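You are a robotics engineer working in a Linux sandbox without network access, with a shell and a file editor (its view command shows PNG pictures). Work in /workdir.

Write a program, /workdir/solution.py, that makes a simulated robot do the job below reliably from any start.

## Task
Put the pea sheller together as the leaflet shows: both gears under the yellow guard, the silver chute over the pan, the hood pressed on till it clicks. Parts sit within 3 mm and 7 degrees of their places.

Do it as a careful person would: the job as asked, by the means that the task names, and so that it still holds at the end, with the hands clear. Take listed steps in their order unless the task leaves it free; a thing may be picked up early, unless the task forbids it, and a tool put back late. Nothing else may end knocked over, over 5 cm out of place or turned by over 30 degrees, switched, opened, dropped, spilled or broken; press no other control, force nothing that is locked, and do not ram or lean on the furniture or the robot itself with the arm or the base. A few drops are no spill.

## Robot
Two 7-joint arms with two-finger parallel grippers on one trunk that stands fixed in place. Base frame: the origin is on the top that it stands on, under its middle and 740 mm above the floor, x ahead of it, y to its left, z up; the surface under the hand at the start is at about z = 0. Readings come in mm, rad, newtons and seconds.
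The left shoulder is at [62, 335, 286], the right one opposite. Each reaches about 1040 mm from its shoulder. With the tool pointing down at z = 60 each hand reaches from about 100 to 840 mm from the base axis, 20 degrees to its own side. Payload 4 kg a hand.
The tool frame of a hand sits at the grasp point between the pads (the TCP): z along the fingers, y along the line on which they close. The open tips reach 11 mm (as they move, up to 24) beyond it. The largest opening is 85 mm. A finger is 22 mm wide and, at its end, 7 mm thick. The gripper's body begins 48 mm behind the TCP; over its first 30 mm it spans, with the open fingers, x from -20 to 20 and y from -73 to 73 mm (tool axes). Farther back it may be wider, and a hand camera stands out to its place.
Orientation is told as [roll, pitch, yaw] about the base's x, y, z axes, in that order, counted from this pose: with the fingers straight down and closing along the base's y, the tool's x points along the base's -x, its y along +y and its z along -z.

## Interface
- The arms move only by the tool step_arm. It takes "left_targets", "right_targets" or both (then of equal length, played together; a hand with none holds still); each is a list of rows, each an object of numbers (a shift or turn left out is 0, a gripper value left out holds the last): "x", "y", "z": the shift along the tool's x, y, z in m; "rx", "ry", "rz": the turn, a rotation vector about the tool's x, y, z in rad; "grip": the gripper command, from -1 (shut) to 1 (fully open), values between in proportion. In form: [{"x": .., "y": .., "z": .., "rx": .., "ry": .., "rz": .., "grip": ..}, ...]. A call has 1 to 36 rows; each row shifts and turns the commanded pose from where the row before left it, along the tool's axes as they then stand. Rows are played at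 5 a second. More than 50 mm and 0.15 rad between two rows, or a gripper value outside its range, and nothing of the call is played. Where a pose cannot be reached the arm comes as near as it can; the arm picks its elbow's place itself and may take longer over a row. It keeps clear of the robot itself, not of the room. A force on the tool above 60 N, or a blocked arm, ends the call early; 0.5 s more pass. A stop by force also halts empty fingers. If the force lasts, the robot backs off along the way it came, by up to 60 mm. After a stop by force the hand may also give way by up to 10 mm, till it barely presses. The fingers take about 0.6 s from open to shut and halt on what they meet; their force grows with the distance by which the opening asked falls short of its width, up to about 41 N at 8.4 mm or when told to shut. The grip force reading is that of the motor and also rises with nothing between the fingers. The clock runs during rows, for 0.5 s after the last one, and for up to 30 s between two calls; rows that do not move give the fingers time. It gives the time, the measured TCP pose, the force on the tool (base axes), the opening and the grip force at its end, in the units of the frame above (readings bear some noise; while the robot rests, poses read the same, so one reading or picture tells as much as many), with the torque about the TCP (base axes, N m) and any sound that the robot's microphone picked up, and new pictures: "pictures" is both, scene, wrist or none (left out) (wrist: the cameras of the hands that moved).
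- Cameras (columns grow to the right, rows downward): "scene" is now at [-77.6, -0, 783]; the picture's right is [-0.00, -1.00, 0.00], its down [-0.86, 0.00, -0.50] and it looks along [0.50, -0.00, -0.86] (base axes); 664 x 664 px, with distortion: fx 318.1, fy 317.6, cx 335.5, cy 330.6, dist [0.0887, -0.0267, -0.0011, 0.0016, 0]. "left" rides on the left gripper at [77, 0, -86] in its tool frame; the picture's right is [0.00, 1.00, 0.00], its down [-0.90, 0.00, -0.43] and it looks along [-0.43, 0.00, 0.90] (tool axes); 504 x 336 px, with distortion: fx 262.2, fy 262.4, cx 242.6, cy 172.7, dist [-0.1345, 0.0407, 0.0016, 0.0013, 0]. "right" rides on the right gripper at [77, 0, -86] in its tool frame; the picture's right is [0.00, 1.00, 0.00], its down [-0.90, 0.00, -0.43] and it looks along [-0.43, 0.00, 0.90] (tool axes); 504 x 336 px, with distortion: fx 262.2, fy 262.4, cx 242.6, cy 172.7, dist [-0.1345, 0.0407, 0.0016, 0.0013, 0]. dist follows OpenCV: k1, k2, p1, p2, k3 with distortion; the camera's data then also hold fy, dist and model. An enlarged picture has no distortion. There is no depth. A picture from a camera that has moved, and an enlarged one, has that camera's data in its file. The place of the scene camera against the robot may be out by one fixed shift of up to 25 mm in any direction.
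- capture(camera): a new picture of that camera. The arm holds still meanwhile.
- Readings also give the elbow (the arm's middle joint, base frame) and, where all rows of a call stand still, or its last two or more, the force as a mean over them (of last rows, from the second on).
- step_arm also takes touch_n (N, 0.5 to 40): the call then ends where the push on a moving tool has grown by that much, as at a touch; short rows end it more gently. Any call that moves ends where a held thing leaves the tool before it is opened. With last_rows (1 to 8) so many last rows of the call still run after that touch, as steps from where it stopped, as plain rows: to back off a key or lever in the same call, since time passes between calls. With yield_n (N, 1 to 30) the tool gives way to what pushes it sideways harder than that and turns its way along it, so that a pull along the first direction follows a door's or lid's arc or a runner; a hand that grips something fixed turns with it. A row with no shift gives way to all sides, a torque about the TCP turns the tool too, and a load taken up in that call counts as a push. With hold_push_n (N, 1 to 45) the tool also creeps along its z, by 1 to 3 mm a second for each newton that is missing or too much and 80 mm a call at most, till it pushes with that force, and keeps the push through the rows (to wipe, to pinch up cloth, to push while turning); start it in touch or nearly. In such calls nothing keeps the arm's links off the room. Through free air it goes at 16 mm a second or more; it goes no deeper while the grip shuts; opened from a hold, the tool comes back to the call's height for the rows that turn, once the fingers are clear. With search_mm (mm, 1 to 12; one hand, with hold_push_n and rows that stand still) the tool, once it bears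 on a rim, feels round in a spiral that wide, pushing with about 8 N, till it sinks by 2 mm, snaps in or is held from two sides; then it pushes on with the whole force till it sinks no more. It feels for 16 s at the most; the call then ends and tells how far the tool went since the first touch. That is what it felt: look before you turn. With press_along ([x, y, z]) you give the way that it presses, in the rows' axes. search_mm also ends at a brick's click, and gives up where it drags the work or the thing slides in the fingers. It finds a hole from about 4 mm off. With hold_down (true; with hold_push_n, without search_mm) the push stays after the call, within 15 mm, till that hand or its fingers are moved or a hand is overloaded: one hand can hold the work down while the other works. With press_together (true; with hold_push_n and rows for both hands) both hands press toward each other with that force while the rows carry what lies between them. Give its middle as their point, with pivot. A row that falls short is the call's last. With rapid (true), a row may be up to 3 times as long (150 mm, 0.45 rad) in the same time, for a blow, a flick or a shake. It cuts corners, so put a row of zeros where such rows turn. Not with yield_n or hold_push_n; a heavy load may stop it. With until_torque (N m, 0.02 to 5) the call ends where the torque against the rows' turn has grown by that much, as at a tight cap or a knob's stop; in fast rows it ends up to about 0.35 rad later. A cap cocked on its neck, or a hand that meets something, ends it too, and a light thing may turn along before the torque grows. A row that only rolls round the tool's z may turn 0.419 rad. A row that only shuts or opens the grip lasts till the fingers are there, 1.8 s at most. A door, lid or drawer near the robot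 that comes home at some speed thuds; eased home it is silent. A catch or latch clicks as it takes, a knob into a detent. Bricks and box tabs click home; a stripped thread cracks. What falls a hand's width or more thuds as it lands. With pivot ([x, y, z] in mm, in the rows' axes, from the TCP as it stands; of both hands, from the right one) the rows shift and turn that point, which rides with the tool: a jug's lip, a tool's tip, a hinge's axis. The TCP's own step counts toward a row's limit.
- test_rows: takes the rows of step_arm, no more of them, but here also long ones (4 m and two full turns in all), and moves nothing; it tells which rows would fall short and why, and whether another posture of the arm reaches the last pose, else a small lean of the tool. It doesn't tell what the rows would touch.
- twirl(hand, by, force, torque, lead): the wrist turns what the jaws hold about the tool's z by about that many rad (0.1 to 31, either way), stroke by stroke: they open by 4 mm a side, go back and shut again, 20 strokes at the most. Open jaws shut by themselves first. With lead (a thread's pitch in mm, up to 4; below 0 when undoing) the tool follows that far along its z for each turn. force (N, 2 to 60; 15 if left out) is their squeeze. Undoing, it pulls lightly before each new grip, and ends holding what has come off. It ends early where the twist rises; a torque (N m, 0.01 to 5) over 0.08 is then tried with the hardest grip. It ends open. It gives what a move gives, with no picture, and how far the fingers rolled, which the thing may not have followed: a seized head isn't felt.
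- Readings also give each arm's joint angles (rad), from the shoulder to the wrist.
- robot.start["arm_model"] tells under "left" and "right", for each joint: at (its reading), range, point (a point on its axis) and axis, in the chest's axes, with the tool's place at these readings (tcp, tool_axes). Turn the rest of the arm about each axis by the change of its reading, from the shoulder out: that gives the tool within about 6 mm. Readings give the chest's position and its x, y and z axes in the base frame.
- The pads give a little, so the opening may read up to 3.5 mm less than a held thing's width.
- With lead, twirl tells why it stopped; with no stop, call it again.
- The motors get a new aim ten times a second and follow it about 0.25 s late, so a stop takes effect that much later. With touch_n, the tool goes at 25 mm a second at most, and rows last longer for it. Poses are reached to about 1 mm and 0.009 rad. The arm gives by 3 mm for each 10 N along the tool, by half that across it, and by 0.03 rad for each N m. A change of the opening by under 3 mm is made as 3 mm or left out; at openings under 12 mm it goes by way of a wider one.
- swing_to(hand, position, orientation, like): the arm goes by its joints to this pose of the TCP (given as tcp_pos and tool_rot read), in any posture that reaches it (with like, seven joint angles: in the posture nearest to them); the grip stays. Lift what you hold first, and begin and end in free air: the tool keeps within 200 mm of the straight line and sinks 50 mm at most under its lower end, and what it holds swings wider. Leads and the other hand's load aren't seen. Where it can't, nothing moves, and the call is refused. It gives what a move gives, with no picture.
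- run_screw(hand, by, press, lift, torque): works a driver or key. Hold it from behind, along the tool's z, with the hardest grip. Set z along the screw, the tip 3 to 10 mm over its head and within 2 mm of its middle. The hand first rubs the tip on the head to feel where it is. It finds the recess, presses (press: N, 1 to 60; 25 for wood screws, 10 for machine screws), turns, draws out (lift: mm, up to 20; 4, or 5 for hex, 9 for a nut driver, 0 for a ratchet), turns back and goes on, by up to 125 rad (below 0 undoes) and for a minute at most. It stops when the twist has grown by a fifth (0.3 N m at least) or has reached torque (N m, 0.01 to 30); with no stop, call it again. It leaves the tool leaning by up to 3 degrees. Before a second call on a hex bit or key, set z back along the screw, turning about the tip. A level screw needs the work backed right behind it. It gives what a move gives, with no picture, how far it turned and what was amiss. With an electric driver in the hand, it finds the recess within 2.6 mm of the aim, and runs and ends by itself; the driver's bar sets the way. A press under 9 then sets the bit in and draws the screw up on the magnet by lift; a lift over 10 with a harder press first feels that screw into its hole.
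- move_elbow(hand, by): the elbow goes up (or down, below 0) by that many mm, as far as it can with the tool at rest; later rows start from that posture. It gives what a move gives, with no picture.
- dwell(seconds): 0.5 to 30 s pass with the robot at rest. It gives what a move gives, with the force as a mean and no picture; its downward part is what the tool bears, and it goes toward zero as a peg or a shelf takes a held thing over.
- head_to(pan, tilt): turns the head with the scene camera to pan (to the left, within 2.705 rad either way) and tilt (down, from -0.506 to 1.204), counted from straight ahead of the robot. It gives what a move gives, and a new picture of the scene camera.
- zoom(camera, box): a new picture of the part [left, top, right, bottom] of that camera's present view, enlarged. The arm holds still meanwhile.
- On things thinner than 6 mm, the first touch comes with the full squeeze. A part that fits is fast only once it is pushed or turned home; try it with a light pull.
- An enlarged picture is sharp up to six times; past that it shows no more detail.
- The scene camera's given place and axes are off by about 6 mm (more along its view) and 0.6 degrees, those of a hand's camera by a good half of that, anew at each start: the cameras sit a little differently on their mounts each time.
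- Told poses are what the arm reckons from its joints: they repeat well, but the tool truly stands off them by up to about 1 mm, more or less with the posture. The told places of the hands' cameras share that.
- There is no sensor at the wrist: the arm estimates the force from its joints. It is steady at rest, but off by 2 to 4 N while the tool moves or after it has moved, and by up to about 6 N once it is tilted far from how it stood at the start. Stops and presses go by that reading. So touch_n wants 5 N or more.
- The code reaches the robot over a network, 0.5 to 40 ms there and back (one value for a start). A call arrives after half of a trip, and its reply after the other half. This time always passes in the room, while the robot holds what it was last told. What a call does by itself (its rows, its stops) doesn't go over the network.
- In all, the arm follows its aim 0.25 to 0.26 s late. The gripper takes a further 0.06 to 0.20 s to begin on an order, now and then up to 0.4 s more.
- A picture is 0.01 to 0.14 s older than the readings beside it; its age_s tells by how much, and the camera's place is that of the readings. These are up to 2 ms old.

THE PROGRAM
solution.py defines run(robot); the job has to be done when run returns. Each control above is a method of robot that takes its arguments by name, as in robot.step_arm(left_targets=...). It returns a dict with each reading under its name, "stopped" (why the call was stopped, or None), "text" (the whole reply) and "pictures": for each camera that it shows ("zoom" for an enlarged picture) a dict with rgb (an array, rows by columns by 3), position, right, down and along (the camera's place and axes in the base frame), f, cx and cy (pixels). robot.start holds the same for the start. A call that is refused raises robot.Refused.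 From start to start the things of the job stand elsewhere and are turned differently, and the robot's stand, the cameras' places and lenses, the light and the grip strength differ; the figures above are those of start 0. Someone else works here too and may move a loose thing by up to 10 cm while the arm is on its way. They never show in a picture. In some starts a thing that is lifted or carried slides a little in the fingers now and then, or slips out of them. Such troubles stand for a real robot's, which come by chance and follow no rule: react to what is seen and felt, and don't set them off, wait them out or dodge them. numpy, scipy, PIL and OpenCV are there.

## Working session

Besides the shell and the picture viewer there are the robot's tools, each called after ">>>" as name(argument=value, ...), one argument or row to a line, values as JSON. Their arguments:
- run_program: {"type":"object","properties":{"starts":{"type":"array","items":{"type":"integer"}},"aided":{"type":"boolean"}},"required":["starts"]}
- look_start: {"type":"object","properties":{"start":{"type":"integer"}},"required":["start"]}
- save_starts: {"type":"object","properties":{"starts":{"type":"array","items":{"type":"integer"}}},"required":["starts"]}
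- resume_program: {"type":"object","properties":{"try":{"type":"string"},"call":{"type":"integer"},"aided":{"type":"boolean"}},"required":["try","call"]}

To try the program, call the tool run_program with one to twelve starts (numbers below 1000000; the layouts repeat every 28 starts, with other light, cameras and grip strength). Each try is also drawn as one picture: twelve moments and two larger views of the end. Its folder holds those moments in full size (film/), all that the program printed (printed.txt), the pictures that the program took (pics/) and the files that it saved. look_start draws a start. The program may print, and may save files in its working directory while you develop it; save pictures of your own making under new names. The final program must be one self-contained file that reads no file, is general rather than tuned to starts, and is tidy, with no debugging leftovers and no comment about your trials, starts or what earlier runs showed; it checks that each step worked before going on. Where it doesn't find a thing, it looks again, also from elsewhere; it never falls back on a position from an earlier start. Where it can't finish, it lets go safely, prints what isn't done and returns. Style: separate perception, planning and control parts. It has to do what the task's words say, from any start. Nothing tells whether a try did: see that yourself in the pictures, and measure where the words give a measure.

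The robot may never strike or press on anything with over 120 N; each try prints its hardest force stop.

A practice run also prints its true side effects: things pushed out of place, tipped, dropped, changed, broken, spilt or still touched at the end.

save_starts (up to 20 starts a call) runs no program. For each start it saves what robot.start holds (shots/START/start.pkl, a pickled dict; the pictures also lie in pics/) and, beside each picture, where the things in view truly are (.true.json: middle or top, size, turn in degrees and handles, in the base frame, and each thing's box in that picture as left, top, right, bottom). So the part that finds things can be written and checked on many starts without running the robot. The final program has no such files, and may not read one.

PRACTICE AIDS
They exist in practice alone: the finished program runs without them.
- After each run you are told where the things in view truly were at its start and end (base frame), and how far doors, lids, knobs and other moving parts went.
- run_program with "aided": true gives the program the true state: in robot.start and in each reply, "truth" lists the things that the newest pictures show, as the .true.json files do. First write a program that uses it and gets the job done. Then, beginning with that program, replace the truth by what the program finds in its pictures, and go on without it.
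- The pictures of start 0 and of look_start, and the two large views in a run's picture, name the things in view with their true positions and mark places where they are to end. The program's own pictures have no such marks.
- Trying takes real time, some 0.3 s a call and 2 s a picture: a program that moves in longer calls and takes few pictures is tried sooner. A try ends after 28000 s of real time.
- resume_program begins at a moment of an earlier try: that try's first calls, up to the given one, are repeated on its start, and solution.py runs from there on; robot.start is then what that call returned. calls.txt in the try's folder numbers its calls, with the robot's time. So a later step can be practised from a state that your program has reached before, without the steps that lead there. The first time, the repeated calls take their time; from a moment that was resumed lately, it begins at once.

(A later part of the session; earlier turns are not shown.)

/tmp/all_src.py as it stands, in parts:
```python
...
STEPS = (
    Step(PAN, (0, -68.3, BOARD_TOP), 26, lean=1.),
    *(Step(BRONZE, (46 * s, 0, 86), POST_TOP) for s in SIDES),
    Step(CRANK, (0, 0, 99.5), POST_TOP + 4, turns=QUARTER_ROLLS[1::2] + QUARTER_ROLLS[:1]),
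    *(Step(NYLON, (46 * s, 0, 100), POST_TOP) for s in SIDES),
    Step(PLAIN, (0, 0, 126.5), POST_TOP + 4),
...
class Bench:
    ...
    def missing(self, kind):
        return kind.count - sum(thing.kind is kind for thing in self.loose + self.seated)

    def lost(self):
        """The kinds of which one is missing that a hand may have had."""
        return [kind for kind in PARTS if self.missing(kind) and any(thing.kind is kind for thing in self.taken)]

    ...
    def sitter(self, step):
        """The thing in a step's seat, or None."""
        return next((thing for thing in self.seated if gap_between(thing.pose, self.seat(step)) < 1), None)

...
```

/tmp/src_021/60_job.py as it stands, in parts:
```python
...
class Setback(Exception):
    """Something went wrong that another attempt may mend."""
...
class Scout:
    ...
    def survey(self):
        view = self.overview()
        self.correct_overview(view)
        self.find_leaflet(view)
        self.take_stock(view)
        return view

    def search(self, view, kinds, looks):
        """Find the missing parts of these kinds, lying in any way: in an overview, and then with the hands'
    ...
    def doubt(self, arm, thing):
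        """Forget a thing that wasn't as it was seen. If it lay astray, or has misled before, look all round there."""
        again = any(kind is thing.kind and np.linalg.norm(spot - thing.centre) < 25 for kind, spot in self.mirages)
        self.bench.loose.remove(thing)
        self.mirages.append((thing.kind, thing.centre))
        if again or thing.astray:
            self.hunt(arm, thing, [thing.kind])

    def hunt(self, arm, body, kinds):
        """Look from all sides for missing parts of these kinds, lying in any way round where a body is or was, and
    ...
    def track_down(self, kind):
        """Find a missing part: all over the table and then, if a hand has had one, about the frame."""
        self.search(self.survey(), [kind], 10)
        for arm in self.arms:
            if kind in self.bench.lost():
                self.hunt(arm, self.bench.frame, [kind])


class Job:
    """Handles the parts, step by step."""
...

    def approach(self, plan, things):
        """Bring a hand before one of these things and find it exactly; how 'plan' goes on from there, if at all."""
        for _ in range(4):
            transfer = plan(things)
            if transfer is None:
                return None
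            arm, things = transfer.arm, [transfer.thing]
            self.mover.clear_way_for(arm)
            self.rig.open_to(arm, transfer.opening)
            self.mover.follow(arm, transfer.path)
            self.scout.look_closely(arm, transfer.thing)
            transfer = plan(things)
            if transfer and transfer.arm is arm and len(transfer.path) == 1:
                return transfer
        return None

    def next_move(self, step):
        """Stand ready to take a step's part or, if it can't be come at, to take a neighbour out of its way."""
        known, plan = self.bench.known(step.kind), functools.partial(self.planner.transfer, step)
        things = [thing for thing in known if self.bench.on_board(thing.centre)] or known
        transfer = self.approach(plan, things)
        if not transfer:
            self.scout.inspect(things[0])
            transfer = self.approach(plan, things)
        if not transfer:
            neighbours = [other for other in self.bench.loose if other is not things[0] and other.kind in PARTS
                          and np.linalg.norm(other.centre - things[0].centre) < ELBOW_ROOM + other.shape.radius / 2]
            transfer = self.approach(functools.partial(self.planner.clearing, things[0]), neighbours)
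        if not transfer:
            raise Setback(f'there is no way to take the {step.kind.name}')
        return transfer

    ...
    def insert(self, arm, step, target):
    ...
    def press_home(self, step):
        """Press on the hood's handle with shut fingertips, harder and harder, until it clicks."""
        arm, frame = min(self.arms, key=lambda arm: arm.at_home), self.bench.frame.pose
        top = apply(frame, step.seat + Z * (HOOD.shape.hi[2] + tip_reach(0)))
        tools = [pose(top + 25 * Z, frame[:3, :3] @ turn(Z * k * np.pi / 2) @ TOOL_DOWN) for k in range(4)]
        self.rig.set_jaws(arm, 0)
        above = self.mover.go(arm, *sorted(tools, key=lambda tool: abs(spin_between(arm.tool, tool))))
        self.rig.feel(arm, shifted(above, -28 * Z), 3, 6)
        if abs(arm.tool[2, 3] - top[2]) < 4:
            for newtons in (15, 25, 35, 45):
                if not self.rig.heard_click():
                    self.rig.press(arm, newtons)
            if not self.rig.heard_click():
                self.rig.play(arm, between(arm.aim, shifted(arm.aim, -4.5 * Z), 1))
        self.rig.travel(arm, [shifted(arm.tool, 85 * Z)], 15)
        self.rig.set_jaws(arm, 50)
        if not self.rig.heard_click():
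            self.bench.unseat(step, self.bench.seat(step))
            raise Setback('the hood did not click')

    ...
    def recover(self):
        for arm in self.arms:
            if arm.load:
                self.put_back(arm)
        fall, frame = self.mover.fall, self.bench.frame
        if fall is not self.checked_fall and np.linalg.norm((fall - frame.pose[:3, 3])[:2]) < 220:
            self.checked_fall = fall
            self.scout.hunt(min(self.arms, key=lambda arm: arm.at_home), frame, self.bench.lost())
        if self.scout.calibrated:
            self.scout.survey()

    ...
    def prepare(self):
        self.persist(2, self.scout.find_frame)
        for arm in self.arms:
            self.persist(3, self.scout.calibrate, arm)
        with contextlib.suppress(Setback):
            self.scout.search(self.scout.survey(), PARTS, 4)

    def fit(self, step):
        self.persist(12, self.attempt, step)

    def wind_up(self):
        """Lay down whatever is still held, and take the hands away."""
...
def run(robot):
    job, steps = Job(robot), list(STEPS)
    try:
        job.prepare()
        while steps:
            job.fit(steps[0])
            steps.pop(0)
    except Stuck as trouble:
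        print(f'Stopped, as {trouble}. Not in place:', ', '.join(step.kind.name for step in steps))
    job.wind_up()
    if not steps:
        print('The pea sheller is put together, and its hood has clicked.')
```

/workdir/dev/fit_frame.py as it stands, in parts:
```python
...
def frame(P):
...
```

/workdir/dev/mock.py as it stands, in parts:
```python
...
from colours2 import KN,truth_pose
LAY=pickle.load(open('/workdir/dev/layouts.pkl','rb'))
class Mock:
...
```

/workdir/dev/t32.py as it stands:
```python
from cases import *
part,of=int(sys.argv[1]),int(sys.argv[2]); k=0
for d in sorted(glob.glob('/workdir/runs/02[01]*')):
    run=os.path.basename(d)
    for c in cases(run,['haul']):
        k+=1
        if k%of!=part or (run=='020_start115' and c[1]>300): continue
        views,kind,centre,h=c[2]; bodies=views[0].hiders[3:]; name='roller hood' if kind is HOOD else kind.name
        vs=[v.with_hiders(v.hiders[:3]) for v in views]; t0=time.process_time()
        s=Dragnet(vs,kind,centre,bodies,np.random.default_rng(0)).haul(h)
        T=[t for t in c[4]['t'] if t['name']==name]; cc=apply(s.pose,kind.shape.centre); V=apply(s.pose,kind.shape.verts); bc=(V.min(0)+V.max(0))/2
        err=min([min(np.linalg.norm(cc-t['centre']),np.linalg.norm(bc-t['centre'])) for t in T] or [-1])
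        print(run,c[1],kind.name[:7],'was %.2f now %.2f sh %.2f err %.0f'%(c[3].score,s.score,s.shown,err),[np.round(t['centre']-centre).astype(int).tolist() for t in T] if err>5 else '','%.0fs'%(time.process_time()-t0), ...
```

```bash
cd /workdir; cat src/40_planning.py | sed -n 330,700p
```

```text
def spin_between(a, b):
    """The turn about the upright that takes one pose nearest to the other."""
    change = b[:3, :3] @ a[:3, :3].T
    return np.arctan2(change[1, 0] - change[0, 1], change[0, 0] + change[1, 1])


def backed(tool, distance):
    return tool @ pose(-distance * Z)


def between(start, goal, longest, widest=.14):
    """Poses along the straight way to the goal, no more than so far and so wide apart."""
    count = int(np.ceil(max(1, gap_between(start, goal) / longest, angle_between(start, goal) / widest)))
    return [part_way(start, goal, share) for share in np.arange(1, count + 1) / count]


def crossing(corners, start, goal, spin):
    """Waypoints along a line through the corners, on which the tool spins about the upright as it tilts."""
    tilt = rotvec_of(start[:3, :3].T @ turn(-Z * spin) @ goal[:3, :3])
    lengths = np.cumsum(np.r_[0, np.linalg.norm(np.diff(corners, axis=0), axis=1) + 1])
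    knots = lengths / lengths[-1]
    count = max(1, int(np.ceil((abs(spin) + np.linalg.norm(tilt)) / .8)))
    return [pose([np.interp(share, knots, column) for column in np.transpose(corners)],
                 turn(Z * spin * share) @ start[:3, :3] @ turn(tilt * share))
            for share in np.unique(np.round(np.r_[knots, np.arange(count) / count], 3))]


@functools.cache
def feelers(shape, most):
    """Points that stand for a shape in tests for collisions."""
    return np.vstack([shape.verts, thinned(shape.points, most), thinned(shape.skin, most)])


def hand_points(width, load, most):
    points = feelers(draw_hand(round(width)), most)
    return np.vstack([points, apply(load.grip, feelers(load.kind.shape, most))]) if load else points


LOOK_BACK = 90.0        # how far short of a grasp the hand stops to look
ELBOW_ROOM = 130.0      # from how far off a neighbour may be in the way of a grasp
HOVER = 14.0            # how far above the mouth of its seat a part is looked at


class Planner:
    """Finds grasps and routes that keep clear of all that is known. 'confirm' asks the robot about a path."""

    def __init__(self, arms, bench, confirm):
        self.arms, self.bench, self.confirm = arms, bench, confirm
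        self.leeway = 3         # how far a limb may stand out of the space that is known to be free of walls

    def obstacles(self, arm, but=None, parked=True):
        """All that an arm has to keep clear of, with the other arm parked or where it now is."""
        other, = (other for other in self.arms if other is not arm)
        return self.bench.bodies(but) + (other.parked if parked else other.bodies()) + [Body(HEAD_POST, np.eye(4))]

    @staticmethod
    def hand_clearance(tool, width, obstacles, load=None, most=1500):
        points = apply(tool, hand_points(width, load, most))
        lo, hi = points.min(0), points.max(0)
        return min([lo[2], 20.0] + [body.clearance(points) for body in obstacles if body.near(lo - 20, hi + 20)])

    def limbs_clear(self, arm, joints, obstacles):
        bones = arm.chain.skeleton(joints)[1:]
        balls = np.vstack([np.linspace(a, b, 8) for a, b in zip(bones, bones[1:])])[2:]
        lo, hi = balls.min(0) - 80, balls.max(0) + 80
        overhang = self.bench.overhang(bones)
        inside = overhang < self.leeway or overhang < self.bench.overhang(arm.chain.skeleton(arm.joints)[1:]) + 2
        return inside and lo[2] > -15 and all(body.clearance(balls, LIMB_RADIUS) > 8
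                                              for body in obstacles if body.near(lo, hi))

    def can_hold(self, arm, tool, obstacles):
        """Whether the arm, elbow up, has room to hold its hand at a pose."""
        joints = arm.chain.posture(tool)
        return joints is not None and self.limbs_clear(arm, joints, obstacles)

    def trace(self, arm, joints, waypoints, obstacles, width=None, load=None, margin=0.0):
        """The joints after a path, or None if it is out of reach or blocked. Without a width the hand isn't tested."""
        for start, goal in zip(waypoints, waypoints[1:]):
            for tool in between(start, goal, 30, .15):
                slack, joints = arm.chain.slack(joints), arm.chain.follow(joints, tool)
                if joints is None or arm.chain.slack(joints) < .03 < slack or not self.limbs_clear(arm, joints, obstacles):
                    return None
                if width is not None and self.hand_clearance(tool, width, obstacles + [arm.foot], load, 150) < margin:
                    return None
        return joints

    def routes(self, arm, joints, start, goal, obstacles, width, load=None):
        """Ways through free air, each with the joints at its end: up, across and down, the lowest first."""
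        if gap_between(start, goal) < 45 and angle_between(start, goal) < .5:
            end = self.trace(arm, joints, [start, goal], obstacles, width, None, 1)
            if end is not None:
                yield [goal], end
        hang = max(-np.min(hand_points(width, load, 150) @ tool[2, :3]) for tool in (start, goal))
        spin = spin_between(start, goal)
        spins = sorted((spin, spin - np.copysign(2 * np.pi, spin)),
                       key=lambda turning: abs(arm.chain.roll_after(joints, turning, goal)) // 2.8 + abs(turning) / 7)
        for turning, detour, height in itertools.product(spins, (False, True), (105, 172, 290, 45)):
            if abs(arm.chain.roll_after(joints, turning, goal)) > 3.9:
                continue
            up, over = (shifted(tool, Z * max(0, height + hang - tool[2, 3])) for tool in (start, goal))
            hub = np.r_[350, .3 * arm.chain.shoulder[1], max(up[2, 3], over[2, 3])]
            across = crossing([up[:3, 3]] + [hub] * detour + [over[:3, 3]], start, goal, turning)
            end = self.trace(arm, joints, [start, up], obstacles)
            if end is not None:
                end = self.trace(arm, end, across, obstacles, width, load, 15)
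            if end is not None:
                end = self.trace(arm, end, [over, goal], obstacles, width, load, 2)
            if end is not None and np.all(np.abs(end[::2]) < arm.chain.limits[::2, 1] - .15):
                yield across + [goal], end

    def route(self, arm, goal):
        """A way from where the hand is to a pose, or None."""
        obstacles = self.obstacles(arm, parked=False)
        for path, _ in self.routes(arm, arm.joints, arm.tool, goal, obstacles, arm.width, arm.load):
            if self.confirm(arm, path):
                return path
        return None

    def way_back(self, arm):
        """A way to the porch that begins by going back along the hand's trail, raised clear of things; or None."""
        obstacles, path, joints = self.obstacles(arm, parked=False), [arm.tool], arm.joints
        for past in arm.trail[::-1][:20]:
            for raised in (shifted(past, Z * rise) for rise in (0, 30, 70, 130)):
                end = self.trace(arm, joints, [path[-1], raised], obstacles, arm.width, arm.load, 8)
                if end is not None:
                    path, joints = path + [raised], end
                    for onward, _ in self.routes(arm, joints, raised, arm.porch, obstacles, arm.width, arm.load):
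                        if self.confirm(arm, path[1:] + onward):
                            return path[1:] + onward
                    break
        return None

    def way_out(self, arm):
        """A straight way to where the joints can swing freely back to their usual posture, or None."""
        obstacles = self.obstacles(arm, parked=False)
        for rise, share in itertools.product((220, 140, 70, 0), (0, .3)):
            up = shifted(arm.tool, Z * rise)
            path = [up, shifted(up, (arm.home - up)[:3, 3] * share)]
            joints = self.trace(arm, arm.joints, [arm.tool] + path, obstacles)
            if joints is not None and self.confirm(arm, path) and all(
                    self.limbs_clear(arm, posture, obstacles)
                    and self.hand_clearance(arm.chain.forward(posture)[0], arm.width, obstacles, arm.load, 150) > 15
                    for posture in np.linspace(joints, arm.ready, 25)):
                return path
        return None

    def way_home(self, arm):
        """A way to where the joints can swing home that takes no more leeway than it must, or None."""
        usual, path = self.leeway, None
        for self.leeway in (usual, 12, 30, 70):
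            path = path or self.route(arm, arm.porch) or self.way_out(arm) or self.way_back(arm)
        self.leeway = usual
        return path

    @staticmethod
    def strain(arm, tool):
        """A cost for a pose that rises toward the ends of the arm's reach."""
        reach = np.linalg.norm(apply(tool, arm.chain.wrist) - arm.chain.shoulder)
        if not 258 < reach < arm.chain.span - 8:
            return np.inf
        return reach / 1500 + max(0, 310 - reach) / 100 + max(0, reach - arm.chain.span + 50) / 40

    def opening_for(self, arm, thing, grasp):
        """How wide to open for a grasp, or None if there is no room for it."""
        obstacles = self.obstacles(arm, thing)
        tool, width = thing.pose @ grasp.closing, grasp.pinch.width
        if not self.can_hold(arm, tool, obstacles):
            return None
        obstacles.append(arm.foot)
        askew = angle_between(grasp.closing, grasp.held)
        if self.hand_clearance(tool, width, obstacles) < 1.5:
            return None
        if askew > .05:
            squared = apply(tool @ inverse(grasp.held), feelers(thing.shape, 150))
            if min(body.clearance(squared) for body in obstacles) < 2:
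                return None
        for spare, margin in ((22, 2.5), (14, 2.5), (8, 1.5)):
            opening = min(85, width + spare + 40 * askew)
            ways = (tool, backed(tool, 25), backed(tool, 55), shifted(tool, 30 * Z), shifted(tool, 70 * Z))
            if (self.hand_clearance(tool, opening, [thing]) > 1.5
                    and all(self.hand_clearance(at, opening, obstacles) > margin for at in ways)):
                return opening
        return None

    def picks(self, things):
        """All grasps of these things that are within reach, with their costs."""
        for thing in things:
            thing.pose = thing.kind.down_of(thing.pose)[1]
            for grasp, arm in itertools.product(grasps_of(thing.kind, underside(thing)), self.arms):
                tool = thing.pose @ grasp.closing
                cost = grasp.cost + self.strain(arm, tool) + .08 * abs(spin_between(arm.tool, tool))
                if cost < np.inf:
                    at_hand = gap_between(arm.tool, backed(tool, LOOK_BACK)) < 30
                    yield cost - .4 * at_hand, arm, thing, grasp

    def seat_poses(self, step):
        return [self.bench.seat(step) @ way for way in step.turns]

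    def can_seat(self, arm, step, target, held, width, margin=1.9):
        """Whether the hand has room to set a part at its seat and to let go of it."""
        tool = shifted(target @ held, Z * step.drop)
        obstacles = [self.bench.frame, *self.bench.seated]
        return (self.strain(arm, tool) < np.inf
                and all(self.hand_clearance(shifted(tool, Z * up), width + spare, obstacles) > margin
                        for up, spare in ((0, 0), (0, 8), (12, 8), (30, 8))))

    def lift(self, tool, load, obstacles):
        """Shifts that raise a load clear: straight up or, from under an overhang, sideways first; or None."""
        def clearance(shift):
            return self.hand_clearance(shifted(tool, shift), load.width, obstacles, load, 300)
        least = min(1, clearance(5 * Z)) - 1
        for reach, angle in [(0, 0), *itertools.product((15, 35), np.arange(8) * np.pi / 4)]:
            aside = turn(Z * angle) @ (reach, 0, 5)
            if all(clearance(aside + Z * rise) > least + reach / 15 for rise in (0, 20, 40, 65, 90)):
                return [5 * Z, aside] * bool(reach) + [aside + 20 * Z]
        return None

    def carry(self, arm, thing, grasp, opening, target, hover, laying=None):
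        """A transfer by this grasp, if the arm can make all of it."""
        tool, load = thing.pose @ grasp.closing, Load(thing.kind, inverse(grasp.held), grasp.pinch.width)
        end, others = target @ grasp.held, self.obstacles(arm, thing)
        lift = self.can_hold(arm, end, others) and self.lift(tool, load, others)
        if not lift:
            return None
        look, lifted, above = backed(tool, LOOK_BACK), shifted(tool, lift[-1]), shifted(end, Z * hover)
        for path, joints in itertools.islice(self.routes(arm, arm.joints, arm.tool, look, others + [thing], opening), 2):
            joints = self.trace(arm, joints, [look, tool, lifted], others)
            if joints is None:
                continue
            for onward, last in itertools.islice(self.routes(arm, joints, lifted, above, others, load.width, load), 2):
                if (self.trace(arm, last, [above, end], others) is not None
                        and self.confirm(arm, path + [tool] + onward + [end])):
                    return Transfer(arm, thing, grasp, opening, path, lift, target, laying)
        return None

    def first_of(self, options, attempt):
        """What 'attempt' makes of the cheapest option that has room at both ends. An option is a cost, an arm, a
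        thing, a grasp and an aim; after one has failed, those that only hold the part a little differently are left."""
        opening_for, failed = functools.cache(self.opening_for), set()
        for _, arm, thing, grasp, aim in sorted(options, key=lambda option: option[0]):
            manner = (arm, thing, id(getattr(aim, 'rest', aim)), manner_of(grasp))
            opening = manner not in failed and opening_for(arm, thing, grasp)
            transfer = opening and attempt(arm, thing, grasp, opening, aim)
            if transfer:
                return transfer
            if opening and transfer is None:
                failed.add(manner)
        return None

    def direct(self, step, picks):
        """A transfer straight into the frame."""
        def attempt(arm, thing, grasp, opening, target):
            return (self.can_seat(arm, step, target, grasp.held, grasp.pinch.width)
                    and self.carry(arm, thing, grasp, opening, target, step.mouth + HOVER - step.seat[2]))
        options = []
        for (cost, arm, thing, grasp), target in itertools.product(picks, self.seat_poses(step)):
            tool = target @ grasp.held
            if lean_of(tool) < step.lean:
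                cost += lean_of(tool) + self.strain(arm, tool) + .08 * abs(spin_between(thing.pose @ grasp.held, tool))
                options += [(cost, arm, thing, grasp, target)] * int(cost < np.inf)
        return self.first_of(options, attempt)

    def can_take(self, kind, down, at, obstacles):
        """Whether a part that lies at a pose has plenty of room for one of its handiest grasps."""
        tools = [(at @ grasp.held, min(85, grasp.pinch.width + 30)) for grasp in handiest(kind, tuple(down))]
        return any(self.hand_clearance(shifted(tool, 6 * Z), width, obstacles, most=150) > 7
                   and any(self.strain(arm, tool) < .6 and self.can_hold(arm, tool, [self.bench.frame])
                           for arm in self.arms) for tool, width in tools)

    def spots(self, arm, load, laying, near, but=None, away_from=None):
        """That way to lay a load down, moved to each free place on the table where the hand can do so and the part
        can be taken again, unlike any where it has lain before. The roomy places come first."""
        kind, held, width = load.kind, inverse(load.grip), min(85, load.width + 20)
        grid = np.stack(np.meshgrid(np.arange(140, 720, 35), np.arange(-600, 500, 35)), axis=-1).reshape(-1, 2)
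        reach = np.min([np.linalg.norm(grid - other.chain.shoulder[:2], axis=1) for other in self.arms], axis=0)
        grid = grid[(self.bench.within_table(grid) > 15) & (reach > 270) & (reach < 650)]
        if away_from:
            grid = grid[np.linalg.norm(grid - away_from.centre[:2], axis=1) > ELBOW_ROOM + kind.shape.radius]
        others = self.obstacles(arm, but)
        obstacles = others + [arm.foot]
        former = [thing.pose for thing in self.bench.taken + [but] if thing and thing.kind is kind]
        for room, (x, y) in itertools.product((18, 6), grid[np.argsort(np.linalg.norm(grid - near[:2, 3], axis=1))]):
            if min(body.clearance(np.array([(x, y, 10.)]), 18) for body in obstacles) < room:
                continue
            spots = [laying.moved(planar(x, y, yaw)) for yaw in np.arange(12) * np.pi / 6]
            for spot in sorted(spots, key=lambda spot: angle_between(spot.release @ held, near)):
                points, tool = apply(spot.rest, feelers(kind.shape, 150)), spot.release @ held
                if (self.strain(arm, tool) < .6 and self.bench.within_table(points).min() > room - 18
                        and all(gap_between(spot.rest, at) > 60 or angle_between(spot.rest, at) > .7 for at in former)
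                        and self.can_hold(arm, tool, others)
                        and min(body.clearance(points) for body in obstacles) > room
                        and self.hand_clearance(backed(tool, 30), width, obstacles, most=150) > room / 2
                        and self.hand_clearance(shifted(tool, 4 * Z), width, obstacles, most=150) > 3
                        and self.can_take(kind, spot.down, spot.rest, obstacles)):
                    yield spot

    def indirect(self, picks, away_from=None):
        """A transfer to a place on the table from which the part is easier to take, turned upright if it isn't."""
        def attempt(arm, thing, grasp, opening, laying):
            load = Load(thing.kind, inverse(grasp.held), grasp.pinch.width)
            spots = self.spots(arm, load, laying, thing.pose @ grasp.closing, thing, away_from)
            transfers = (self.carry(arm, thing, grasp, opening, spot.release, 25, spot)
                         for spot in itertools.islice(spots, 0, 12, 3))
            return next(filter(None, transfers), None)
        options = []
        for thing, group in itertools.groupby(picks, lambda pick: pick[2]):
            down = underside(thing)
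            options += [(cost + laying.cost, arm, thing, grasp, laying) for cost, arm, _, grasp in group
                        for laying in layings_after(thing.kind, down, grasp)]
        return self.first_of(options, attempt)

    def way_down(self, arm):
        """A way for a hand to lay down what it holds, or None."""
        load = arm.load
        ways = layings(load.kind, inverse(load.grip), load.width, 20)
        for laying in sorted(ways, key=lambda laying: laying.cost):
            for spot in itertools.islice(self.spots(arm, load, laying, arm.tool), 0, 60, 3):
                if self.route(arm, shifted(spot.release @ inverse(load.grip), 25 * Z)):
                    return spot
        return None

    def transfer(self, step, things):
        picks = list(self.picks(things))
        return self.direct(step, picks) or self.indirect(picks)

    def clearing(self, thing, neighbours):
        """A transfer that takes one of these neighbours away from a thing that is hemmed in, the nearest first."""
        points = apply(thing.pose, feelers(thing.shape, 150))
        for other in sorted(neighbours, key=lambda other: np.linalg.norm(points - other.centre, axis=1).min()):
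            transfer = self.indirect(self.picks([other]), thing)
            if transfer:
                return transfer
        return None

    @staticmethod
    def lookouts(arm, target, distance, bearings):
        """Poses from which the hand's camera looks at a point, turned by these angles from its shoulder's line."""
        toward = np.arctan2(*(target - arm.chain.shoulder)[1::-1])
        for bearing, tilt in bearings:
            tool = pose(rotation=turn(Z * (toward + bearing * arm.chain.side)) @ TOOL_DOWN @ turn(Y * tilt))
            yield shifted(tool, target - apply(tool @ arm.mount, distance * Z))
```

```bash
cd /workdir; cat > /tmp/e.py <<'EOF'
import sys; sys.path.insert(0,'/workdir/dev'); from ed import *
sub('60_job.py','''        """Find a missing part: all over the table and then, if a hand has had one, about the frame."""
        self.search(self.survey(), [kind], 10)
        for arm in self.arms:
            if kind in self.bench.lost():
                self.hunt(arm, self.bench.frame, [kind])
''','''        """Find a missing part: about the frame if a hand has had one, and then all over the table."""
        if kind in self.bench.lost():
            self.hunt(self.lots.choice(self.arms), self.bench.frame, [kind])
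        if self.bench.missing(kind):
            self.search(self.survey(), [kind], 10)
''',
'''        if not transfer:
            raise Setback(f'there is no way to take the {step.kind.name}')
''','''        if not transfer:
            self.scout.doubt(self.busy_arm(), things[0])
            raise Setback(f'there is no way to take the {step.kind.name}')
''',
'''        arm, frame = min(self.arms, key=lambda arm: arm.at_home), self.bench.frame.pose
''','''        arm, frame = self.busy_arm(), self.bench.frame.pose
''',
'''self.scout.hunt(min(self.arms, key=lambda arm: arm.at_home), frame, self.bench.lost())''','''self.scout.hunt(self.busy_arm(), frame, self.bench.lost())''',
'''    def approach(self, plan, things):''','''    def busy_arm(self):
        """The arm that is away from home, if one is."""
        return min(self.arms, key=lambda arm: arm.at_home)

    def approach(self, plan, things):''',
'''    job, steps = Job(robot), list(STEPS)
    try:
        job.prepare()
        while steps:
            job.fit(steps[0])
            steps.pop(0)
    except Stuck as trouble:
        print(f'Stopped, as {trouble}. Not in place:', ', '.join(step.kind.name for step in steps))
    job.wind_up()
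    if not steps:
        print('The pea sheller is put together, and its hood has clicked.')
''','''    job = Job(robot)
    try:
        job.prepare()
        for step in STEPS:
            job.fit(step)
        print('The pea sheller is put together, and its hood has clicked.')
    except Stuck as trouble:
        undone = [step.kind.name for step in STEPS if not job.bench.sitter(step)]
        print(f'Stopped, as {trouble}. Not in place:', ', '.join(undone))
    job.wind_up()
''')
EOF
python /tmp/e.py; cat dev/debug.py; cat src/50_control.py
```

```text
# ======================= development wrapper (not part of the final program) =======================
import pickle, time, os, traceback, builtins
np.set_printoptions(precision=2, suppress=True, linewidth=220)
_KINDS = {k.name: k for k in PARTS + (REST, LEAFLET, FRAME)}
class _P(pickle.Pickler):
    def persistent_id(self, o):
        if isinstance(o, Kind): return ('kind', o.name)
        if isinstance(o, Shape):
            for k in _KINDS.values():
                if k.shape is o: return ('shape', k.name)
            if o is HEAD_POST: return ('post', 0)
            return _MADE.get(id(o))
class _U(pickle.Unpickler):
    def find_class(self, m, n): return globals()[n] if n in ('View', 'Body', 'Thing', 'Sighting', 'Load') else super().find_class(m, n)
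    def persistent_load(self, p):
        return {'kind': lambda n: _KINDS[n], 'shape': lambda n: _KINDS[n].shape, 'post': lambda n: HEAD_POST, 'hand': draw_hand, 'limb': draw_limb}[p[0]](p[1])
_MADE = {}
def _track(tag, f):
    def g(n):
        s = f(n); _MADE[id(s)] = (tag, n); return s
    return g
draw_hand, draw_limb = _track('hand', draw_hand), _track('limb', draw_limb)
def _plain(o):
    if isinstance(o, View): return ('View', o.rgb, o.f, o.middle, o.camera, [_plain(h) for h in o.hiders], o.light)
    if isinstance(o, Body): return ('Body', o.shape, o.pose, o.blur, getattr(o, 'kind', None), getattr(o, 'astray', False))
    if isinstance(o, Sighting): return ('Sighting', o.pose, o.score, o.shown, o.colours)
    if isinstance(o, (list, tuple)): return ('List', [_plain(x) for x in o])
    return None if callable(o) else o
def _back(o):
    if not isinstance(o, tuple): return o
    if o[0] == 'View': return View(*o[1:5], [_back(h) for h in o[5]], o[6])
    if o[0] == 'Body': return Thing(*o[1:])
    if o[0] == 'Sighting': return Sighting(*o[1:])
    return [_back(x) for x in o[1]]
def _load(path):
    with open(path, 'rb') as f:
        while True:
            try: yield _back(_U(f).load())
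            except (EOFError, pickle.UnpicklingError): return
class _Spy:
    def __init__(s, robot):
        s.r, s.start, s.Refused, s.n, s.t, s.truth = robot, robot.start, robot.Refused, 0, 0, []
        s.log, s.cases, s.calls = open('log.txt', 'w'), open('cases.pkl', 'wb'), open('calls.pkl', 'wb')
        pickle.dump(robot.start, open('start.pkl', 'wb'))
    def say(s, *a): builtins.print(f'{s.t:6.1f} #{s.n:<3d}', *a, file=s.log, flush=True)
    def case(s, *a): _P(s.cases).dump(_plain(a)); s.cases.flush()
    def __getattr__(s, name):
        def call(**kw):
            try: r = getattr(s.r, name)(**kw)
            except s.Refused as e:
                s.n += 1; s.say('   REFUSED', name, str(e)[:200]); raise
            s.n += 1; s.t = r.get('t', s.t)
            if name not in ('zoom', 'test_rows'): s.truth = []
            if r.get('pictures') and 'truth' in r: s.truth = s.truth + [t for t in r['truth'] if t['centre'] not in [u['centre'] for u in s.truth]]
            pickle.dump((s.n, name, kw, {k: v for k, v in r.items() if k != 'pictures'}), s.calls); s.calls.flush()
            if name == 'test_rows' and 'fall short' in r['text']: s.say('   test:', r['text'][:150])
            if r.get('stopped'): s.say('   STOP', r['stopped'], [(k, r[k]) for k in r if k.endswith('_force') and 'grip' not in k and k[:4] in str(kw)[:8]])
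            extra = {k: v for k, v in r.items() if not k.startswith(('left', 'right', 'chest', 'head', 'every row')) and 'of its own' not in k and k not in ('t', 'text', 'stopped', 'truth', 'pictures')}
            if extra: s.say('   EXTRA', str(extra)[:260])
            return r
        return call
    def near(s, kind, at):
        name = 'roller hood' if kind is HOOD else kind.name; c = apply(at, kind.shape.centre)
        T = [t for t in s.truth if t['name'] == name]
        if not T: return ''
        t = min(T, key=lambda t: np.linalg.norm(t['centre'] - c))
        return f"err {c - t['centre']} yaw {(np.degrees(yaw_of(at)) - t['yaw'] + 90) % 180 - 90:.1f} tilt {np.degrees(np.arccos(np.clip(at[2, 2], -1, 1))):.1f}/{t['tilt']}"
_run = run
def run(robot):
    spy = _Spy(robot); G = globals(); depth = [0]
    G['print'] = lambda *a: spy.say('PRINT', *a)
    def see(name, show):
        f = G[name]
        def g(*a):
            depth[0] += 1
            try: r = f(*a)
            finally: depth[0] -= 1
            if not depth[0] and show(a, r) is not None: spy.case(name, spy.n, a, r, {'t': spy.truth}); spy.say('  ', name, show(a, r))
            return r
        G[name] = g
    std = lambda a, r: f'{a[1].name} {r.score:.2f} shown {r.shown:.2f} at {apply(r.pose, a[1].shape.centre)} {spy.near(a[1], r.pose)}'
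    see('locate_near', lambda a, r: std(a, r) + f' moved {gap_between(a[2], r.pose):.1f}')
    see('locate_lying', std); see('locate_seated', lambda a, r: std(a, r) + f' off {apply(r.pose, a[1].shape.middle) - apply(a[2], a[1].shape.middle)}')
    see('locate_held', lambda a, r: std(a, r) + f' slid {a[2][:3, :3].T @ (r.pose - a[2] @ a[3])[:3, 3]} {np.degrees(rotvec_of(inverse(a[2]) @ r.pose @ inverse(a[3])))}')
    see('refine', lambda a, r: f'frame {r.score:.2f} {(r.pose - a[2])[:3, 3]} {np.degrees(rotvec_of(inverse(a[2]) @ r.pose))}' if a[1] is FRAME.shape else None)
    see('calibrate', lambda a, r: f'{len(a[0])} views {r[2]:.2f} frame {r[0][:3, 3]} {np.degrees(rotvec_of(r[0]))} cam {r[1][:3, 3]} {np.degrees(rotvec_of(r[1]))}')
    see('discover_leaflet', lambda a, r: 'None' if r is None else f'{r[:3, 3]} {yaw_of(r):.2f} {spy.near(LEAFLET, r)}')
    see('locate_afresh', lambda a, r: std(a, r) + f' moved {gap_between(a[2], r.pose):.1f} turned {np.degrees(angle_between(a[2], r.pose)):.0f}')
    see('locate', lambda a, r: f'astray {r.score:.2f} shown {r.shown:.2f} moved {gap_between(a[2][0], r.pose):.1f}')
    haul = Dragnet.haul
    def hauled(net, hunches):
        depth[0] += 1
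        try: r = haul(net, hunches)
        finally: depth[0] -= 1
        spy.case('haul', spy.n, [net.views, net.kind, net.centre, hunches], r, {'t': spy.truth})
        spy.say('PRINT', 'haul', net.kind.name[:6], len(net.views), f'{r.score:.2f} shown {r.shown:.2f} at {(apply(r.pose, net.kind.shape.centre) - net.centre * (1, 1, 0)).round()} {spy.near(net.kind, r.pose)}')
        return r
    Dragnet.haul = hauled
    recheck = Scout.recheck
    def rechecked(sc, net, step):
        h = net.fitted(step.kind.shape, sc.bench.seat(step)); off = inverse(sc.bench.seat(step)) @ h.pose
        spy.say('PRINT', f'home {step.kind.name[:4]} {h.score:.2f}/{h.shown:.2f} {np.linalg.norm(apply(off, step.kind.shape.middle) - step.kind.shape.middle):.1f} {angle_between(off, np.eye(4)):.2f}')
        recheck(sc, net, step)
    Scout.recheck = rechecked
    d = G['discover']
    def discover(*a, **k):
        depth[0] += 1
        try: r = d(*a, **k)
        finally: depth[0] -= 1
        old = [c[1].pose for c in k.get('claims', ())]; R = r; r = [(t.kind, t.pose) for t in R]
        if any(a[1].values()): spy.say('   discover', 'missing', {q.name: n - sum(f is q for f, _ in r) for q, n in a[1].items() if n > sum(f is q for f, _ in r)}, *[f'{q.name} {apply(x, q.shape.centre).round()} {spy.near(q, x)};' for q, x in r if not any(x is o for o in old)])
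        return R
    G['discover'] = discover
    def note(cls, name, before=None, after=None):
        f = getattr(cls, name, None)
        def g(self, *a, **k):
            if before: spy.say(name, before(self, *a, **k))
            r = f(self, *a, **k)
            if after: spy.say('  ', name, after(self, r, *a, **k))
            return r
        if f: setattr(cls, name, g)
    def checkpoint(j, step):
        i = STEPS.index(step); b = j.bench
        with open(f'state{i}.pkl', 'wb') as f: _P(f).dump(_plain((spy.n, b.frame, b.loose, b.seated, np.array(b.ground), dict(j.scout.cameras.errors, bias=[a.bias for a in j.arms]))))
        return f'==== {i} {step.kind.name}'
    note(Job, 'fit', checkpoint)
    note(Job, 'pick', lambda j, t: f'{t.arm.name} {t.thing.kind.name} final={not t.laying} pinch {t.thing.kind.pinches.index(t.grasp.pinch)} lean {np.degrees(lean_of(t.thing.pose @ t.grasp.closing)):.0f} skew {angle_between(t.grasp.held, t.grasp.closing):.1f} open {t.opening:.0f}',
         lambda j, r, t: f'width {t.arm.width:.1f}/{t.grasp.pinch.width} q {t.arm.joints}')
    note(Rig, 'feel', None, lambda j, r, arm, goal, *a: f'{r} off {(arm.tool - goal)[:3, 3]} F {arm.force}')
    note(Rig, 'press', None, lambda j, r, arm, *a: f'{a} at {arm.tool[:3, 3]} F {arm.force}')
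    note(Rig, 'settle', lambda j, arm: f'{arm.name} {arm.joints}', lambda j, r, arm: f'{arm.joints}')
    def travelled(j, r, arm, w, *a):
        return f'{arm.name} {r} to {w[-1][:3, 3]} off {(arm.tool - w[-1])[:3, 3]} {np.degrees(angle_between(arm.tool, w[-1])):.1f} w {arm.width:.1f}'
    note(Rig, 'travel', None, travelled)
    for n in ('lay_down', 'put_back', 'press_home', 'recover', 'release'): note(Job, n, lambda *a, **k: '')
    note(Planner, 'way_back', None, lambda j, r, arm: f'{r is not None} {arm.joints}')
    for n in ('survey', 'search', 'face', 'inspect', 'hunt'): note(Scout, n, lambda *a, **k: '')
    note(Rig, 'probe', None, lambda j, r, arm: f'at {arm.tool[:3, 3]}')
    note(Planner, 'way_out', None, lambda j, r, arm: f'{r is not None} {arm.joints}')
    note(Cameras, 'overview', None, lambda j, r: spy.case('overview', spy.n, [r], None, {'t': spy.truth}))
    note(Cameras, 'all_round', None, lambda j, r, arm: spy.case('all_round', spy.n, [r], None, {'t': spy.truth}))
    if DROPS:
        # DROPS = (chance, most, radius about the frame, earliest steps to choose from)
        rng = np.random.default_rng(int(sum(robot.start['left_tcp_pos']) * 10 + robot.start['pictures']['scene']['f'] * 100)); play = Rig.play; plan = {}; jobs = []; init = Job.__init__
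        Job.__init__ = lambda j, r: (init(j, r), jobs.append(j))[0]; first = rng.choice(DROPS[3])
        def dropping(rig, arm, poses, **o):
            b = jobs[0].bench
            if arm.load and not o and arm.load not in plan and len(b.seated) >= first and gap_between(poses[-1], arm.aim) > 60 and sum(plan.values()) < DROPS[1]:
                near = [k for k, p in enumerate(poses[:33]) if np.linalg.norm((p - b.frame.pose)[:2, 3]) < DROPS[2]]
                plan[arm.load] = bool(near) and rng.random() < DROPS[0]
                if plan[arm.load]:
                    k = max(0, rng.choice(near) - 1); rows = rig.rows(arm.aim, poses[:k + 3]); rows[k]['grip'] = min(1., (arm.load.width + 8) / 42.5 - 1)
                    rig.call('step_arm', **{arm.name + '_targets': rows}); arm.sent_to(poses[:k + 3][-1])
                    spy.say('PRINT', 'PROVOKED', arm.load.kind.name[:6], (poses[k] - b.frame.pose)[:3, 3].round())
                    rig.set_jaws(arm, max(arm.load.width - arm.load.kind.squeeze, .3)); return False
            return play(rig, arm, poses, **o)
        Rig.play = dropping
    if RESUME:
        folder, index = RESUME; now = robot.start; spy.start = pickle.load(open(f'/workdir/runs/{folder}/start.pkl', 'rb'))
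        def prepare(j):
            spy.n, frame, j.bench.loose, j.bench.seated, ground, j.scout.cameras.errors = next(_load(f'/workdir/runs/{folder}/state{index}.pkl'))
            j.bench.frame, j.bench.ground = Body(frame.shape, frame.pose), list(ground)
            j.scout.calibrated = list(j.arms)
            for a, b in zip(j.arms, j.scout.cameras.errors.pop('bias', np.zeros((2, 3)))): a.correct(b)
            j.rig.call('step_arm', left_targets=[{'x': 0.}])
        Job.prepare = prepare; fit = Job.fit
        Job.fit = lambda j, step: fit(j, step) if STEPS.index(step) >= index else None
    if LAST is not None:
        fit2 = Job.fit; Job.fit = lambda j, step: fit2(j, step) if STEPS.index(step) <= LAST else None
    try: _run(spy)
    except Exception:
        spy.say(traceback.format_exc()); builtins.print(traceback.format_exc()[-400:])
    spy.say('END cpu', round(time.process_time()))


# =============================================================================================
# Control: the arms and the cameras
# =============================================================================================

def tool_pose(position, angles):
    return pose(position, Rotation.from_euler('xyz', angles).as_matrix() @ TOOL_DOWN)


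def camera_pose(picture):
    axes = np.c_[picture['right'], picture['down'], picture['along']]
    return pose(picture['position'], Rotation.from_matrix(axes).as_matrix())


class Arm:
    """One arm: what was last read of it, and what it holds."""

    def __init__(self, name, start):
        self.name = name
        self.chain = Chain(start['arm_model'][name], pose(start['chest position'], np.transpose(start['chest axes'])))
        self.ready = np.array([.1, .1, 0, 1.1, 0, 1.65, 1.57])
        self.home = self.chain.forward(self.ready)[0]
        self.porch = self.chain.forward(self.ready + .5 * np.eye(7)[0])[0]     # from here the joints swing home
        self.parked = self.chain.bodies(self.ready, 85, 8)
        self.foot = self.parked[0]
        self.load = None
        self.trail = []             # the waypoints that the hand has passed since it was last at home
        self.bias = np.zeros(3)     # from where the joints say that the tool is, to where it is
        self.read(start)
        self.aim = self.tool
        self.mount = inverse(self.tool) @ camera_pose(start['pictures'][name])

    def read(self, reply):
        self.tool = tool_pose(self.bias + reply[f'{self.name}_tcp_pos'], reply[f'{self.name}_tool_rot'])
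        self.joints = np.array(reply[f'{self.name}_joint angles'], float)
        self.width = float(np.clip(reply[f'{self.name}_gripper_width'], 0, 85))
        self.force = np.array(reply[f'{self.name}_force'], float)
        self._bodies = None

    def sent_to(self, aim):
        """Keep track of the commanded pose, from which rows count. It isn't told, but each call ends close to it."""
        close = gap_between(aim, self.tool) < 2.5 and angle_between(aim, self.tool) < .025
        self.aim = part_way(aim, self.tool, .15 if close else 1)

    def correct(self, shift):
        """From now on, take the tool to be that far across the table from where it was thought to be."""
        shift = shift * (1, 1, 0)
        self.bias, self.tool, self.aim = self.bias + shift, shifted(self.tool, shift), shifted(self.aim, shift)

    @property
    def at_home(self):
        return gap_between(self.tool, self.home) < 15

    def bodies(self):
        self._bodies = self._bodies or self.chain.bodies(self.joints, self.width, 8)
        return self._bodies

    def hand(self):
        return Body(draw_hand(round(self.load.width if self.load else self.width)), self.tool, .8)

    def held(self):
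        return Body(self.load.kind.shape, self.tool @ self.load.grip, 1)


class Rig:
    """The robot's controls, in poses instead of rows."""

    def __init__(self, robot):
        self.robot = robot
        self.arms = [Arm(name, robot.start) for name in HANDS]
        self.heard = ''
        self.blocked = False        # whether the room stopped an arm in the last rows played

    def call(self, control, **arguments):
        reply = getattr(self.robot, control)(**arguments)
        for arm in self.arms:
            if f'{arm.name}_tcp_pos' in reply:
                arm.read(reply)
        self.heard += str(reply.get('heard') or '')
        return reply

    @staticmethod
    def rows(start, poses):
        steps = [inverse(a) @ b for a, b in zip([start] + poses, poses)]
        return [dict(zip(('x', 'y', 'z', 'rx', 'ry', 'rz'), map(float, np.r_[step[:3, 3] / 1000, rotvec_of(step)])))
                for step in steps]

    def reaches(self, arm, waypoints):
        """Whether the robot says that the arm can follow a path once the other one is parked."""
        try:
            reply = self.robot.test_rows(**{f'{arm.name}_targets': self.rows(arm.aim, waypoints[:36])})
        except self.robot.Refused:
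            return False
        in_the_way = 'other arm' in reply['text'] and not all(other.at_home for other in self.arms if other is not arm)
        return in_the_way or 'fall short' not in reply['text']

    def play(self, arm, poses, **options):
        """Go through the poses, one a row; whether that ended unhindered."""
        for first in range(0, len(poses), 36):
            batch = poses[first:first + 36]
            stopped = self.call('step_arm', **{f'{arm.name}_targets': self.rows(arm.aim, batch)}, **options)['stopped']
            arm.sent_to(arm.tool if stopped else batch[-1])
            self.blocked = 'blocked' in (stopped or '')
            if stopped:
                return False
        return True

    def travel(self, arm, waypoints, stride=47):
        """Go along straight lines through free air, halting at corners; whether the hand got there.
        An arm that is blocked on the way goes back a little."""
        poses, ends = [], [arm.aim] + waypoints
        arm.trail = ends[:-1] if arm.at_home else arm.trail + ends[:-1]
        for index, (start, goal) in enumerate(zip(ends, waypoints)):
            if gap_between(start, goal) > .02 or angle_between(start, goal) > .001:
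                poses += between(start, goal, stride)
                onward = ends[min(index + 2, len(waypoints))] - goal
                if gap_between(start, goal) > 8 and unit((goal - start)[:3, 3]) @ unit(onward[:3, 3]) < .8:
                    poses.append(goal)
        unhindered = self.play(arm, poses or waypoints[-1:])
        if self.blocked and poses:
            passed = np.argmin([gap_between(at, arm.tool) + 300 * angle_between(at, arm.tool) for at in poses])
            self.play(arm, between(arm.aim, (ends[:1] * 2 + poses)[passed], 20))
            self.blocked = True
        return unhindered and gap_between(arm.tool, waypoints[-1]) < 6 and angle_between(arm.tool, waypoints[-1]) < .05

    def settle(self, arm):
        """Swing the joints back to their usual posture, with the hand at home."""
        angles = Rotation.from_matrix(arm.home[:3, :3] @ TOOL_DOWN.T).as_euler('xyz')
        with contextlib.suppress(self.robot.Refused):
            self.call('swing_to', hand=arm.name, position=(arm.home[:3, 3] - arm.bias).tolist(),
                      orientation=angles.tolist(), like=arm.ready.tolist())
            arm.sent_to(arm.home)

    def feel(self, arm, goal, stride, touch):
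        """Go slowly to a pose, and stop if the push on the tool grows by 'touch' newtons."""
        return self.play(arm, between(arm.aim, goal, stride), touch_n=touch)

    def set_jaws(self, arm, width):
        self.call('step_arm', **{f'{arm.name}_targets': [{'grip': float(np.clip(width / 42.5 - 1, -1, 1))}]})

    def open_to(self, arm, width):
        if abs(arm.width - width) > 3:
            self.set_jaws(arm, width)

    def probe(self, arm):
        """With a part caught on a rim, feel round in a spiral until it sinks."""
        self.call('step_arm', **{f'{arm.name}_targets': [{'z': 0.0}] * 5}, hold_push_n=12, search_mm=4,
                  press_along=(-arm.tool[2, :3]).tolist())
        arm.sent_to(arm.tool)

    def press(self, arm, newtons):
        """Push along the tool with that force. The arm gives, so the commanded pose then lies well past the tool."""
        self.call('step_arm', **{f'{arm.name}_targets': [{'z': 0.0}] * 12}, hold_push_n=newtons)
        arm.sent_to(arm.tool)

    def heard_click(self):
        return 'click' in self.heard or 'snap' in self.heard


class Cameras:
    """Takes enlarged pictures, with each camera's pose corrected by what has been learnt of its error."""

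    def __init__(self, rig, bench):
        self.rig, self.bench = rig, bench
        self.lenses = rig.robot.start['pictures']
        self.errors = {name: np.eye(4) for name in self.lenses}

    def frame_of(self, name, camera, points):
        """The box in a camera's plain picture that holds these points."""
        lens = self.lenses[name]
        local = apply(inverse(camera @ self.errors[name]), points)
        flat = np.clip(local[:, :2] / np.maximum(local[:, 2:], 1), -1.1, 1.1)
        squared = np.sum(flat ** 2, axis=1, keepdims=True)
        first, second = lens.get('dist', (0, 0))[:2]
        pixels = flat * (1 + first * squared + second * squared ** 2) * lens['f'] + (lens['cx'], lens['cy'])
        size = np.array(lens['rgb'].shape[1::-1])
        lo, hi = np.clip(pixels.min(0), 0, size), np.clip(pixels.max(0), 0, size)
        extent = size * np.clip(np.max((hi - lo) / size), .22, 1)
        corner = np.clip((lo + hi - extent) / 2, 0, size - extent)
        return corner, extent

    def take(self, name, corner, extent, hiders):
        size = np.tile(self.lenses[name]['rgb'].shape[1::-1], 2)
        frame = np.clip(np.r_[corner, corner + extent], 0, size)
        picture = self.rig.call('zoom', camera=name, box=[int(side) for side in frame])['pictures']['zoom']
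        bias = sum(arm.bias for arm in self.rig.arms if arm.name == name)
        return View(picture['rgb'], picture['f'], (picture['cx'], picture['cy']),
                    shifted(camera_pose(picture), bias) @ self.errors[name], hiders)

    def tiled(self, name, corner, extent, hiders):
        return stitched([self.take(name, corner + extent / 2 * np.array(tile) - 4, extent / 2 + 8, hiders)
                         for tile in itertools.product((0, 1), repeat=2)])

    def robot_bodies(self, but=None):
        return [Body(HEAD_POST, np.eye(4), 4)] + [body for arm in self.rig.arms if arm is not but for body in arm.bodies()]

    def overview(self):
        """The whole table, as the scene camera sees it."""
        corners = np.array([(x, y, 0) for x in (-40, 1090) for y in (-560, 520)])
        return self.tiled('scene', *self.frame_of('scene', camera_pose(self.lenses['scene']), corners), self.robot_bodies())

    def all_round(self, arm):
        """All that a hand's camera sees."""
        size = np.array(self.lenses[arm.name]['rgb'].shape[1::-1])
        return self.tiled(arm.name, np.zeros(2), size, self.robot_bodies(arm) + [arm.foot, arm.hand()])

    def window(self, arm, points, margin):
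        """The box in the picture of a hand's camera that holds the space round these points."""
        around = (np.asarray(points)[:, None] + margin * np.vstack([np.eye(3), -np.eye(3)])).reshape(-1, 3)
        return self.frame_of(arm.name, arm.tool @ arm.mount, around)

    def close_up(self, arm, points, margin, but=None):
        """The space round these points, as a hand's camera sees it, with all known things in it."""
        hiders = [arm.hand(), Body(HEAD_POST, np.eye(4), 2), arm.foot, *self.bench.bodies(but)]
        return self.take(arm.name, *self.window(arm, points, margin), hiders)

    def in_detail(self, arm, point, margin):
        """The space round a point, as a hand's camera sees it in four pictures."""
        hiders = [arm.hand(), Body(HEAD_POST, np.eye(4), 2), arm.foot]
        return self.tiled(arm.name, *self.window(arm, [point], margin), hiders)
```

```bash
sleep 420; cat /tmp/t32_0.txt /tmp/t32_1.txt | sort; pgrep -f t32.py
```

```text
020_start109 338 hood was 0.60 now 0.60 sh 0.95 err 1  22s
020_start112 149 crank r was 0.65 now 0.66 sh 0.79 err 2  21s
020_start112 198 nylon b was 0.69 now 0.70 sh 0.74 err 1  21s
020_start114 87 pea pan was 0.75 now 0.75 sh 0.83 err 2  19s
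020_start115 201 crank r was 0.66 now 0.66 sh 0.74 err 1  20s
020_start115 265 crank r was 0.67 now 0.67 sh 0.88 err 1  20s
020_start116 192 nylon b was 0.65 now 0.64 sh 0.76 err 2  23s
020_start117 291 pressur was 0.38 now 0.40 sh 0.44 err 15 [[-204, 239, -62], [-46, -1, 65]] 33s
020_start117 318 pressur was 0.42 now 0.44 sh 0.70 err 16 [[-204, 239, -62], [-46, -1, 65]] 36s
020_start117 390 pressur was 0.50 now 0.66 sh 0.75 err 2  35s
020_start117 417 pressur was 0.76 now 0.76 sh 0.45 err 2  21s
020_start119 124 bronze  was 0.67 now 0.67 sh 0.82 err 2  22s
020_start119 185 bronze  was 0.76 now 0.66 sh 0.56 err 3  21s
020_start120 294 hull ch was 0.80 now 0.80 sh 0.89 err 2  23s
020_start120 382 gear gu was 0.31 now 0.31 sh 0.61 err 386 [[-192, -325, -60]] 31s
020_start120 409 gear gu was 0.37 now 0.36 sh 0.56 err 283 [[-192, -325, -60]] 38s
020_start99 134 bronze  was 0.82 now 0.82 sh 0.83 err 1  21s
020_start99 87 pea pan was 0.82 now 0.82 sh 0.80 err 1  20s
021_start113 344 hood was 0.14 now 0.16 sh 0.43 err 334 [[282, -57, -57]] 42s
021_start113 417 hood was 0.55 now 0.45 sh 0.43 err 7 [[172, 26, -57]] 37s
021_start113 77 pea pan was 0.84 now 0.84 sh 0.49 err 2  20s
021_start116 283 hull ch was 0.89 now 0.89 sh 0.76 err 0  25s
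021_start116 326 feed ch was 0.29 now 0.23 sh 0.68 err 250 [[-176, -193, -43]] 38s
021_start118 275 plain r was 0.83 now 0.83 sh 0.94 err 1  23s
021_start118 441 hood was 0.30 now 0.34 sh 0.37 err 92 [[188, -177, -56]] 33s
021_start118 484 hood was 0.69 now 0.69 sh 0.65 err 0  25s
021_start118 97 bronze  was 0.36 now 0.36 sh 0.41 err 171 [[-320, -15, -65], [2, -169, -65]] 36s
021_start122 281 hull ch was 0.24 now 0.31 sh 0.62 err 307 [[-304, -4, -64]] 33s
021_start122 447 gear gu was 0.43 now 0.37 sh 0.37 err 278 [[-209, 164, -60]] 31s
021_start123 141 crank r was 0.61 now 0.61 sh 0.77 err 2  22s
021_start123 184 nylon b was 0.75 now 0.76 sh 0.70 err 1  21s
021_start124 356 feed ch was 0.29 now 0.30 sh 0.35 err 50 [[-169, -177, -55]] 29s
11950
11952
11954
11955
```

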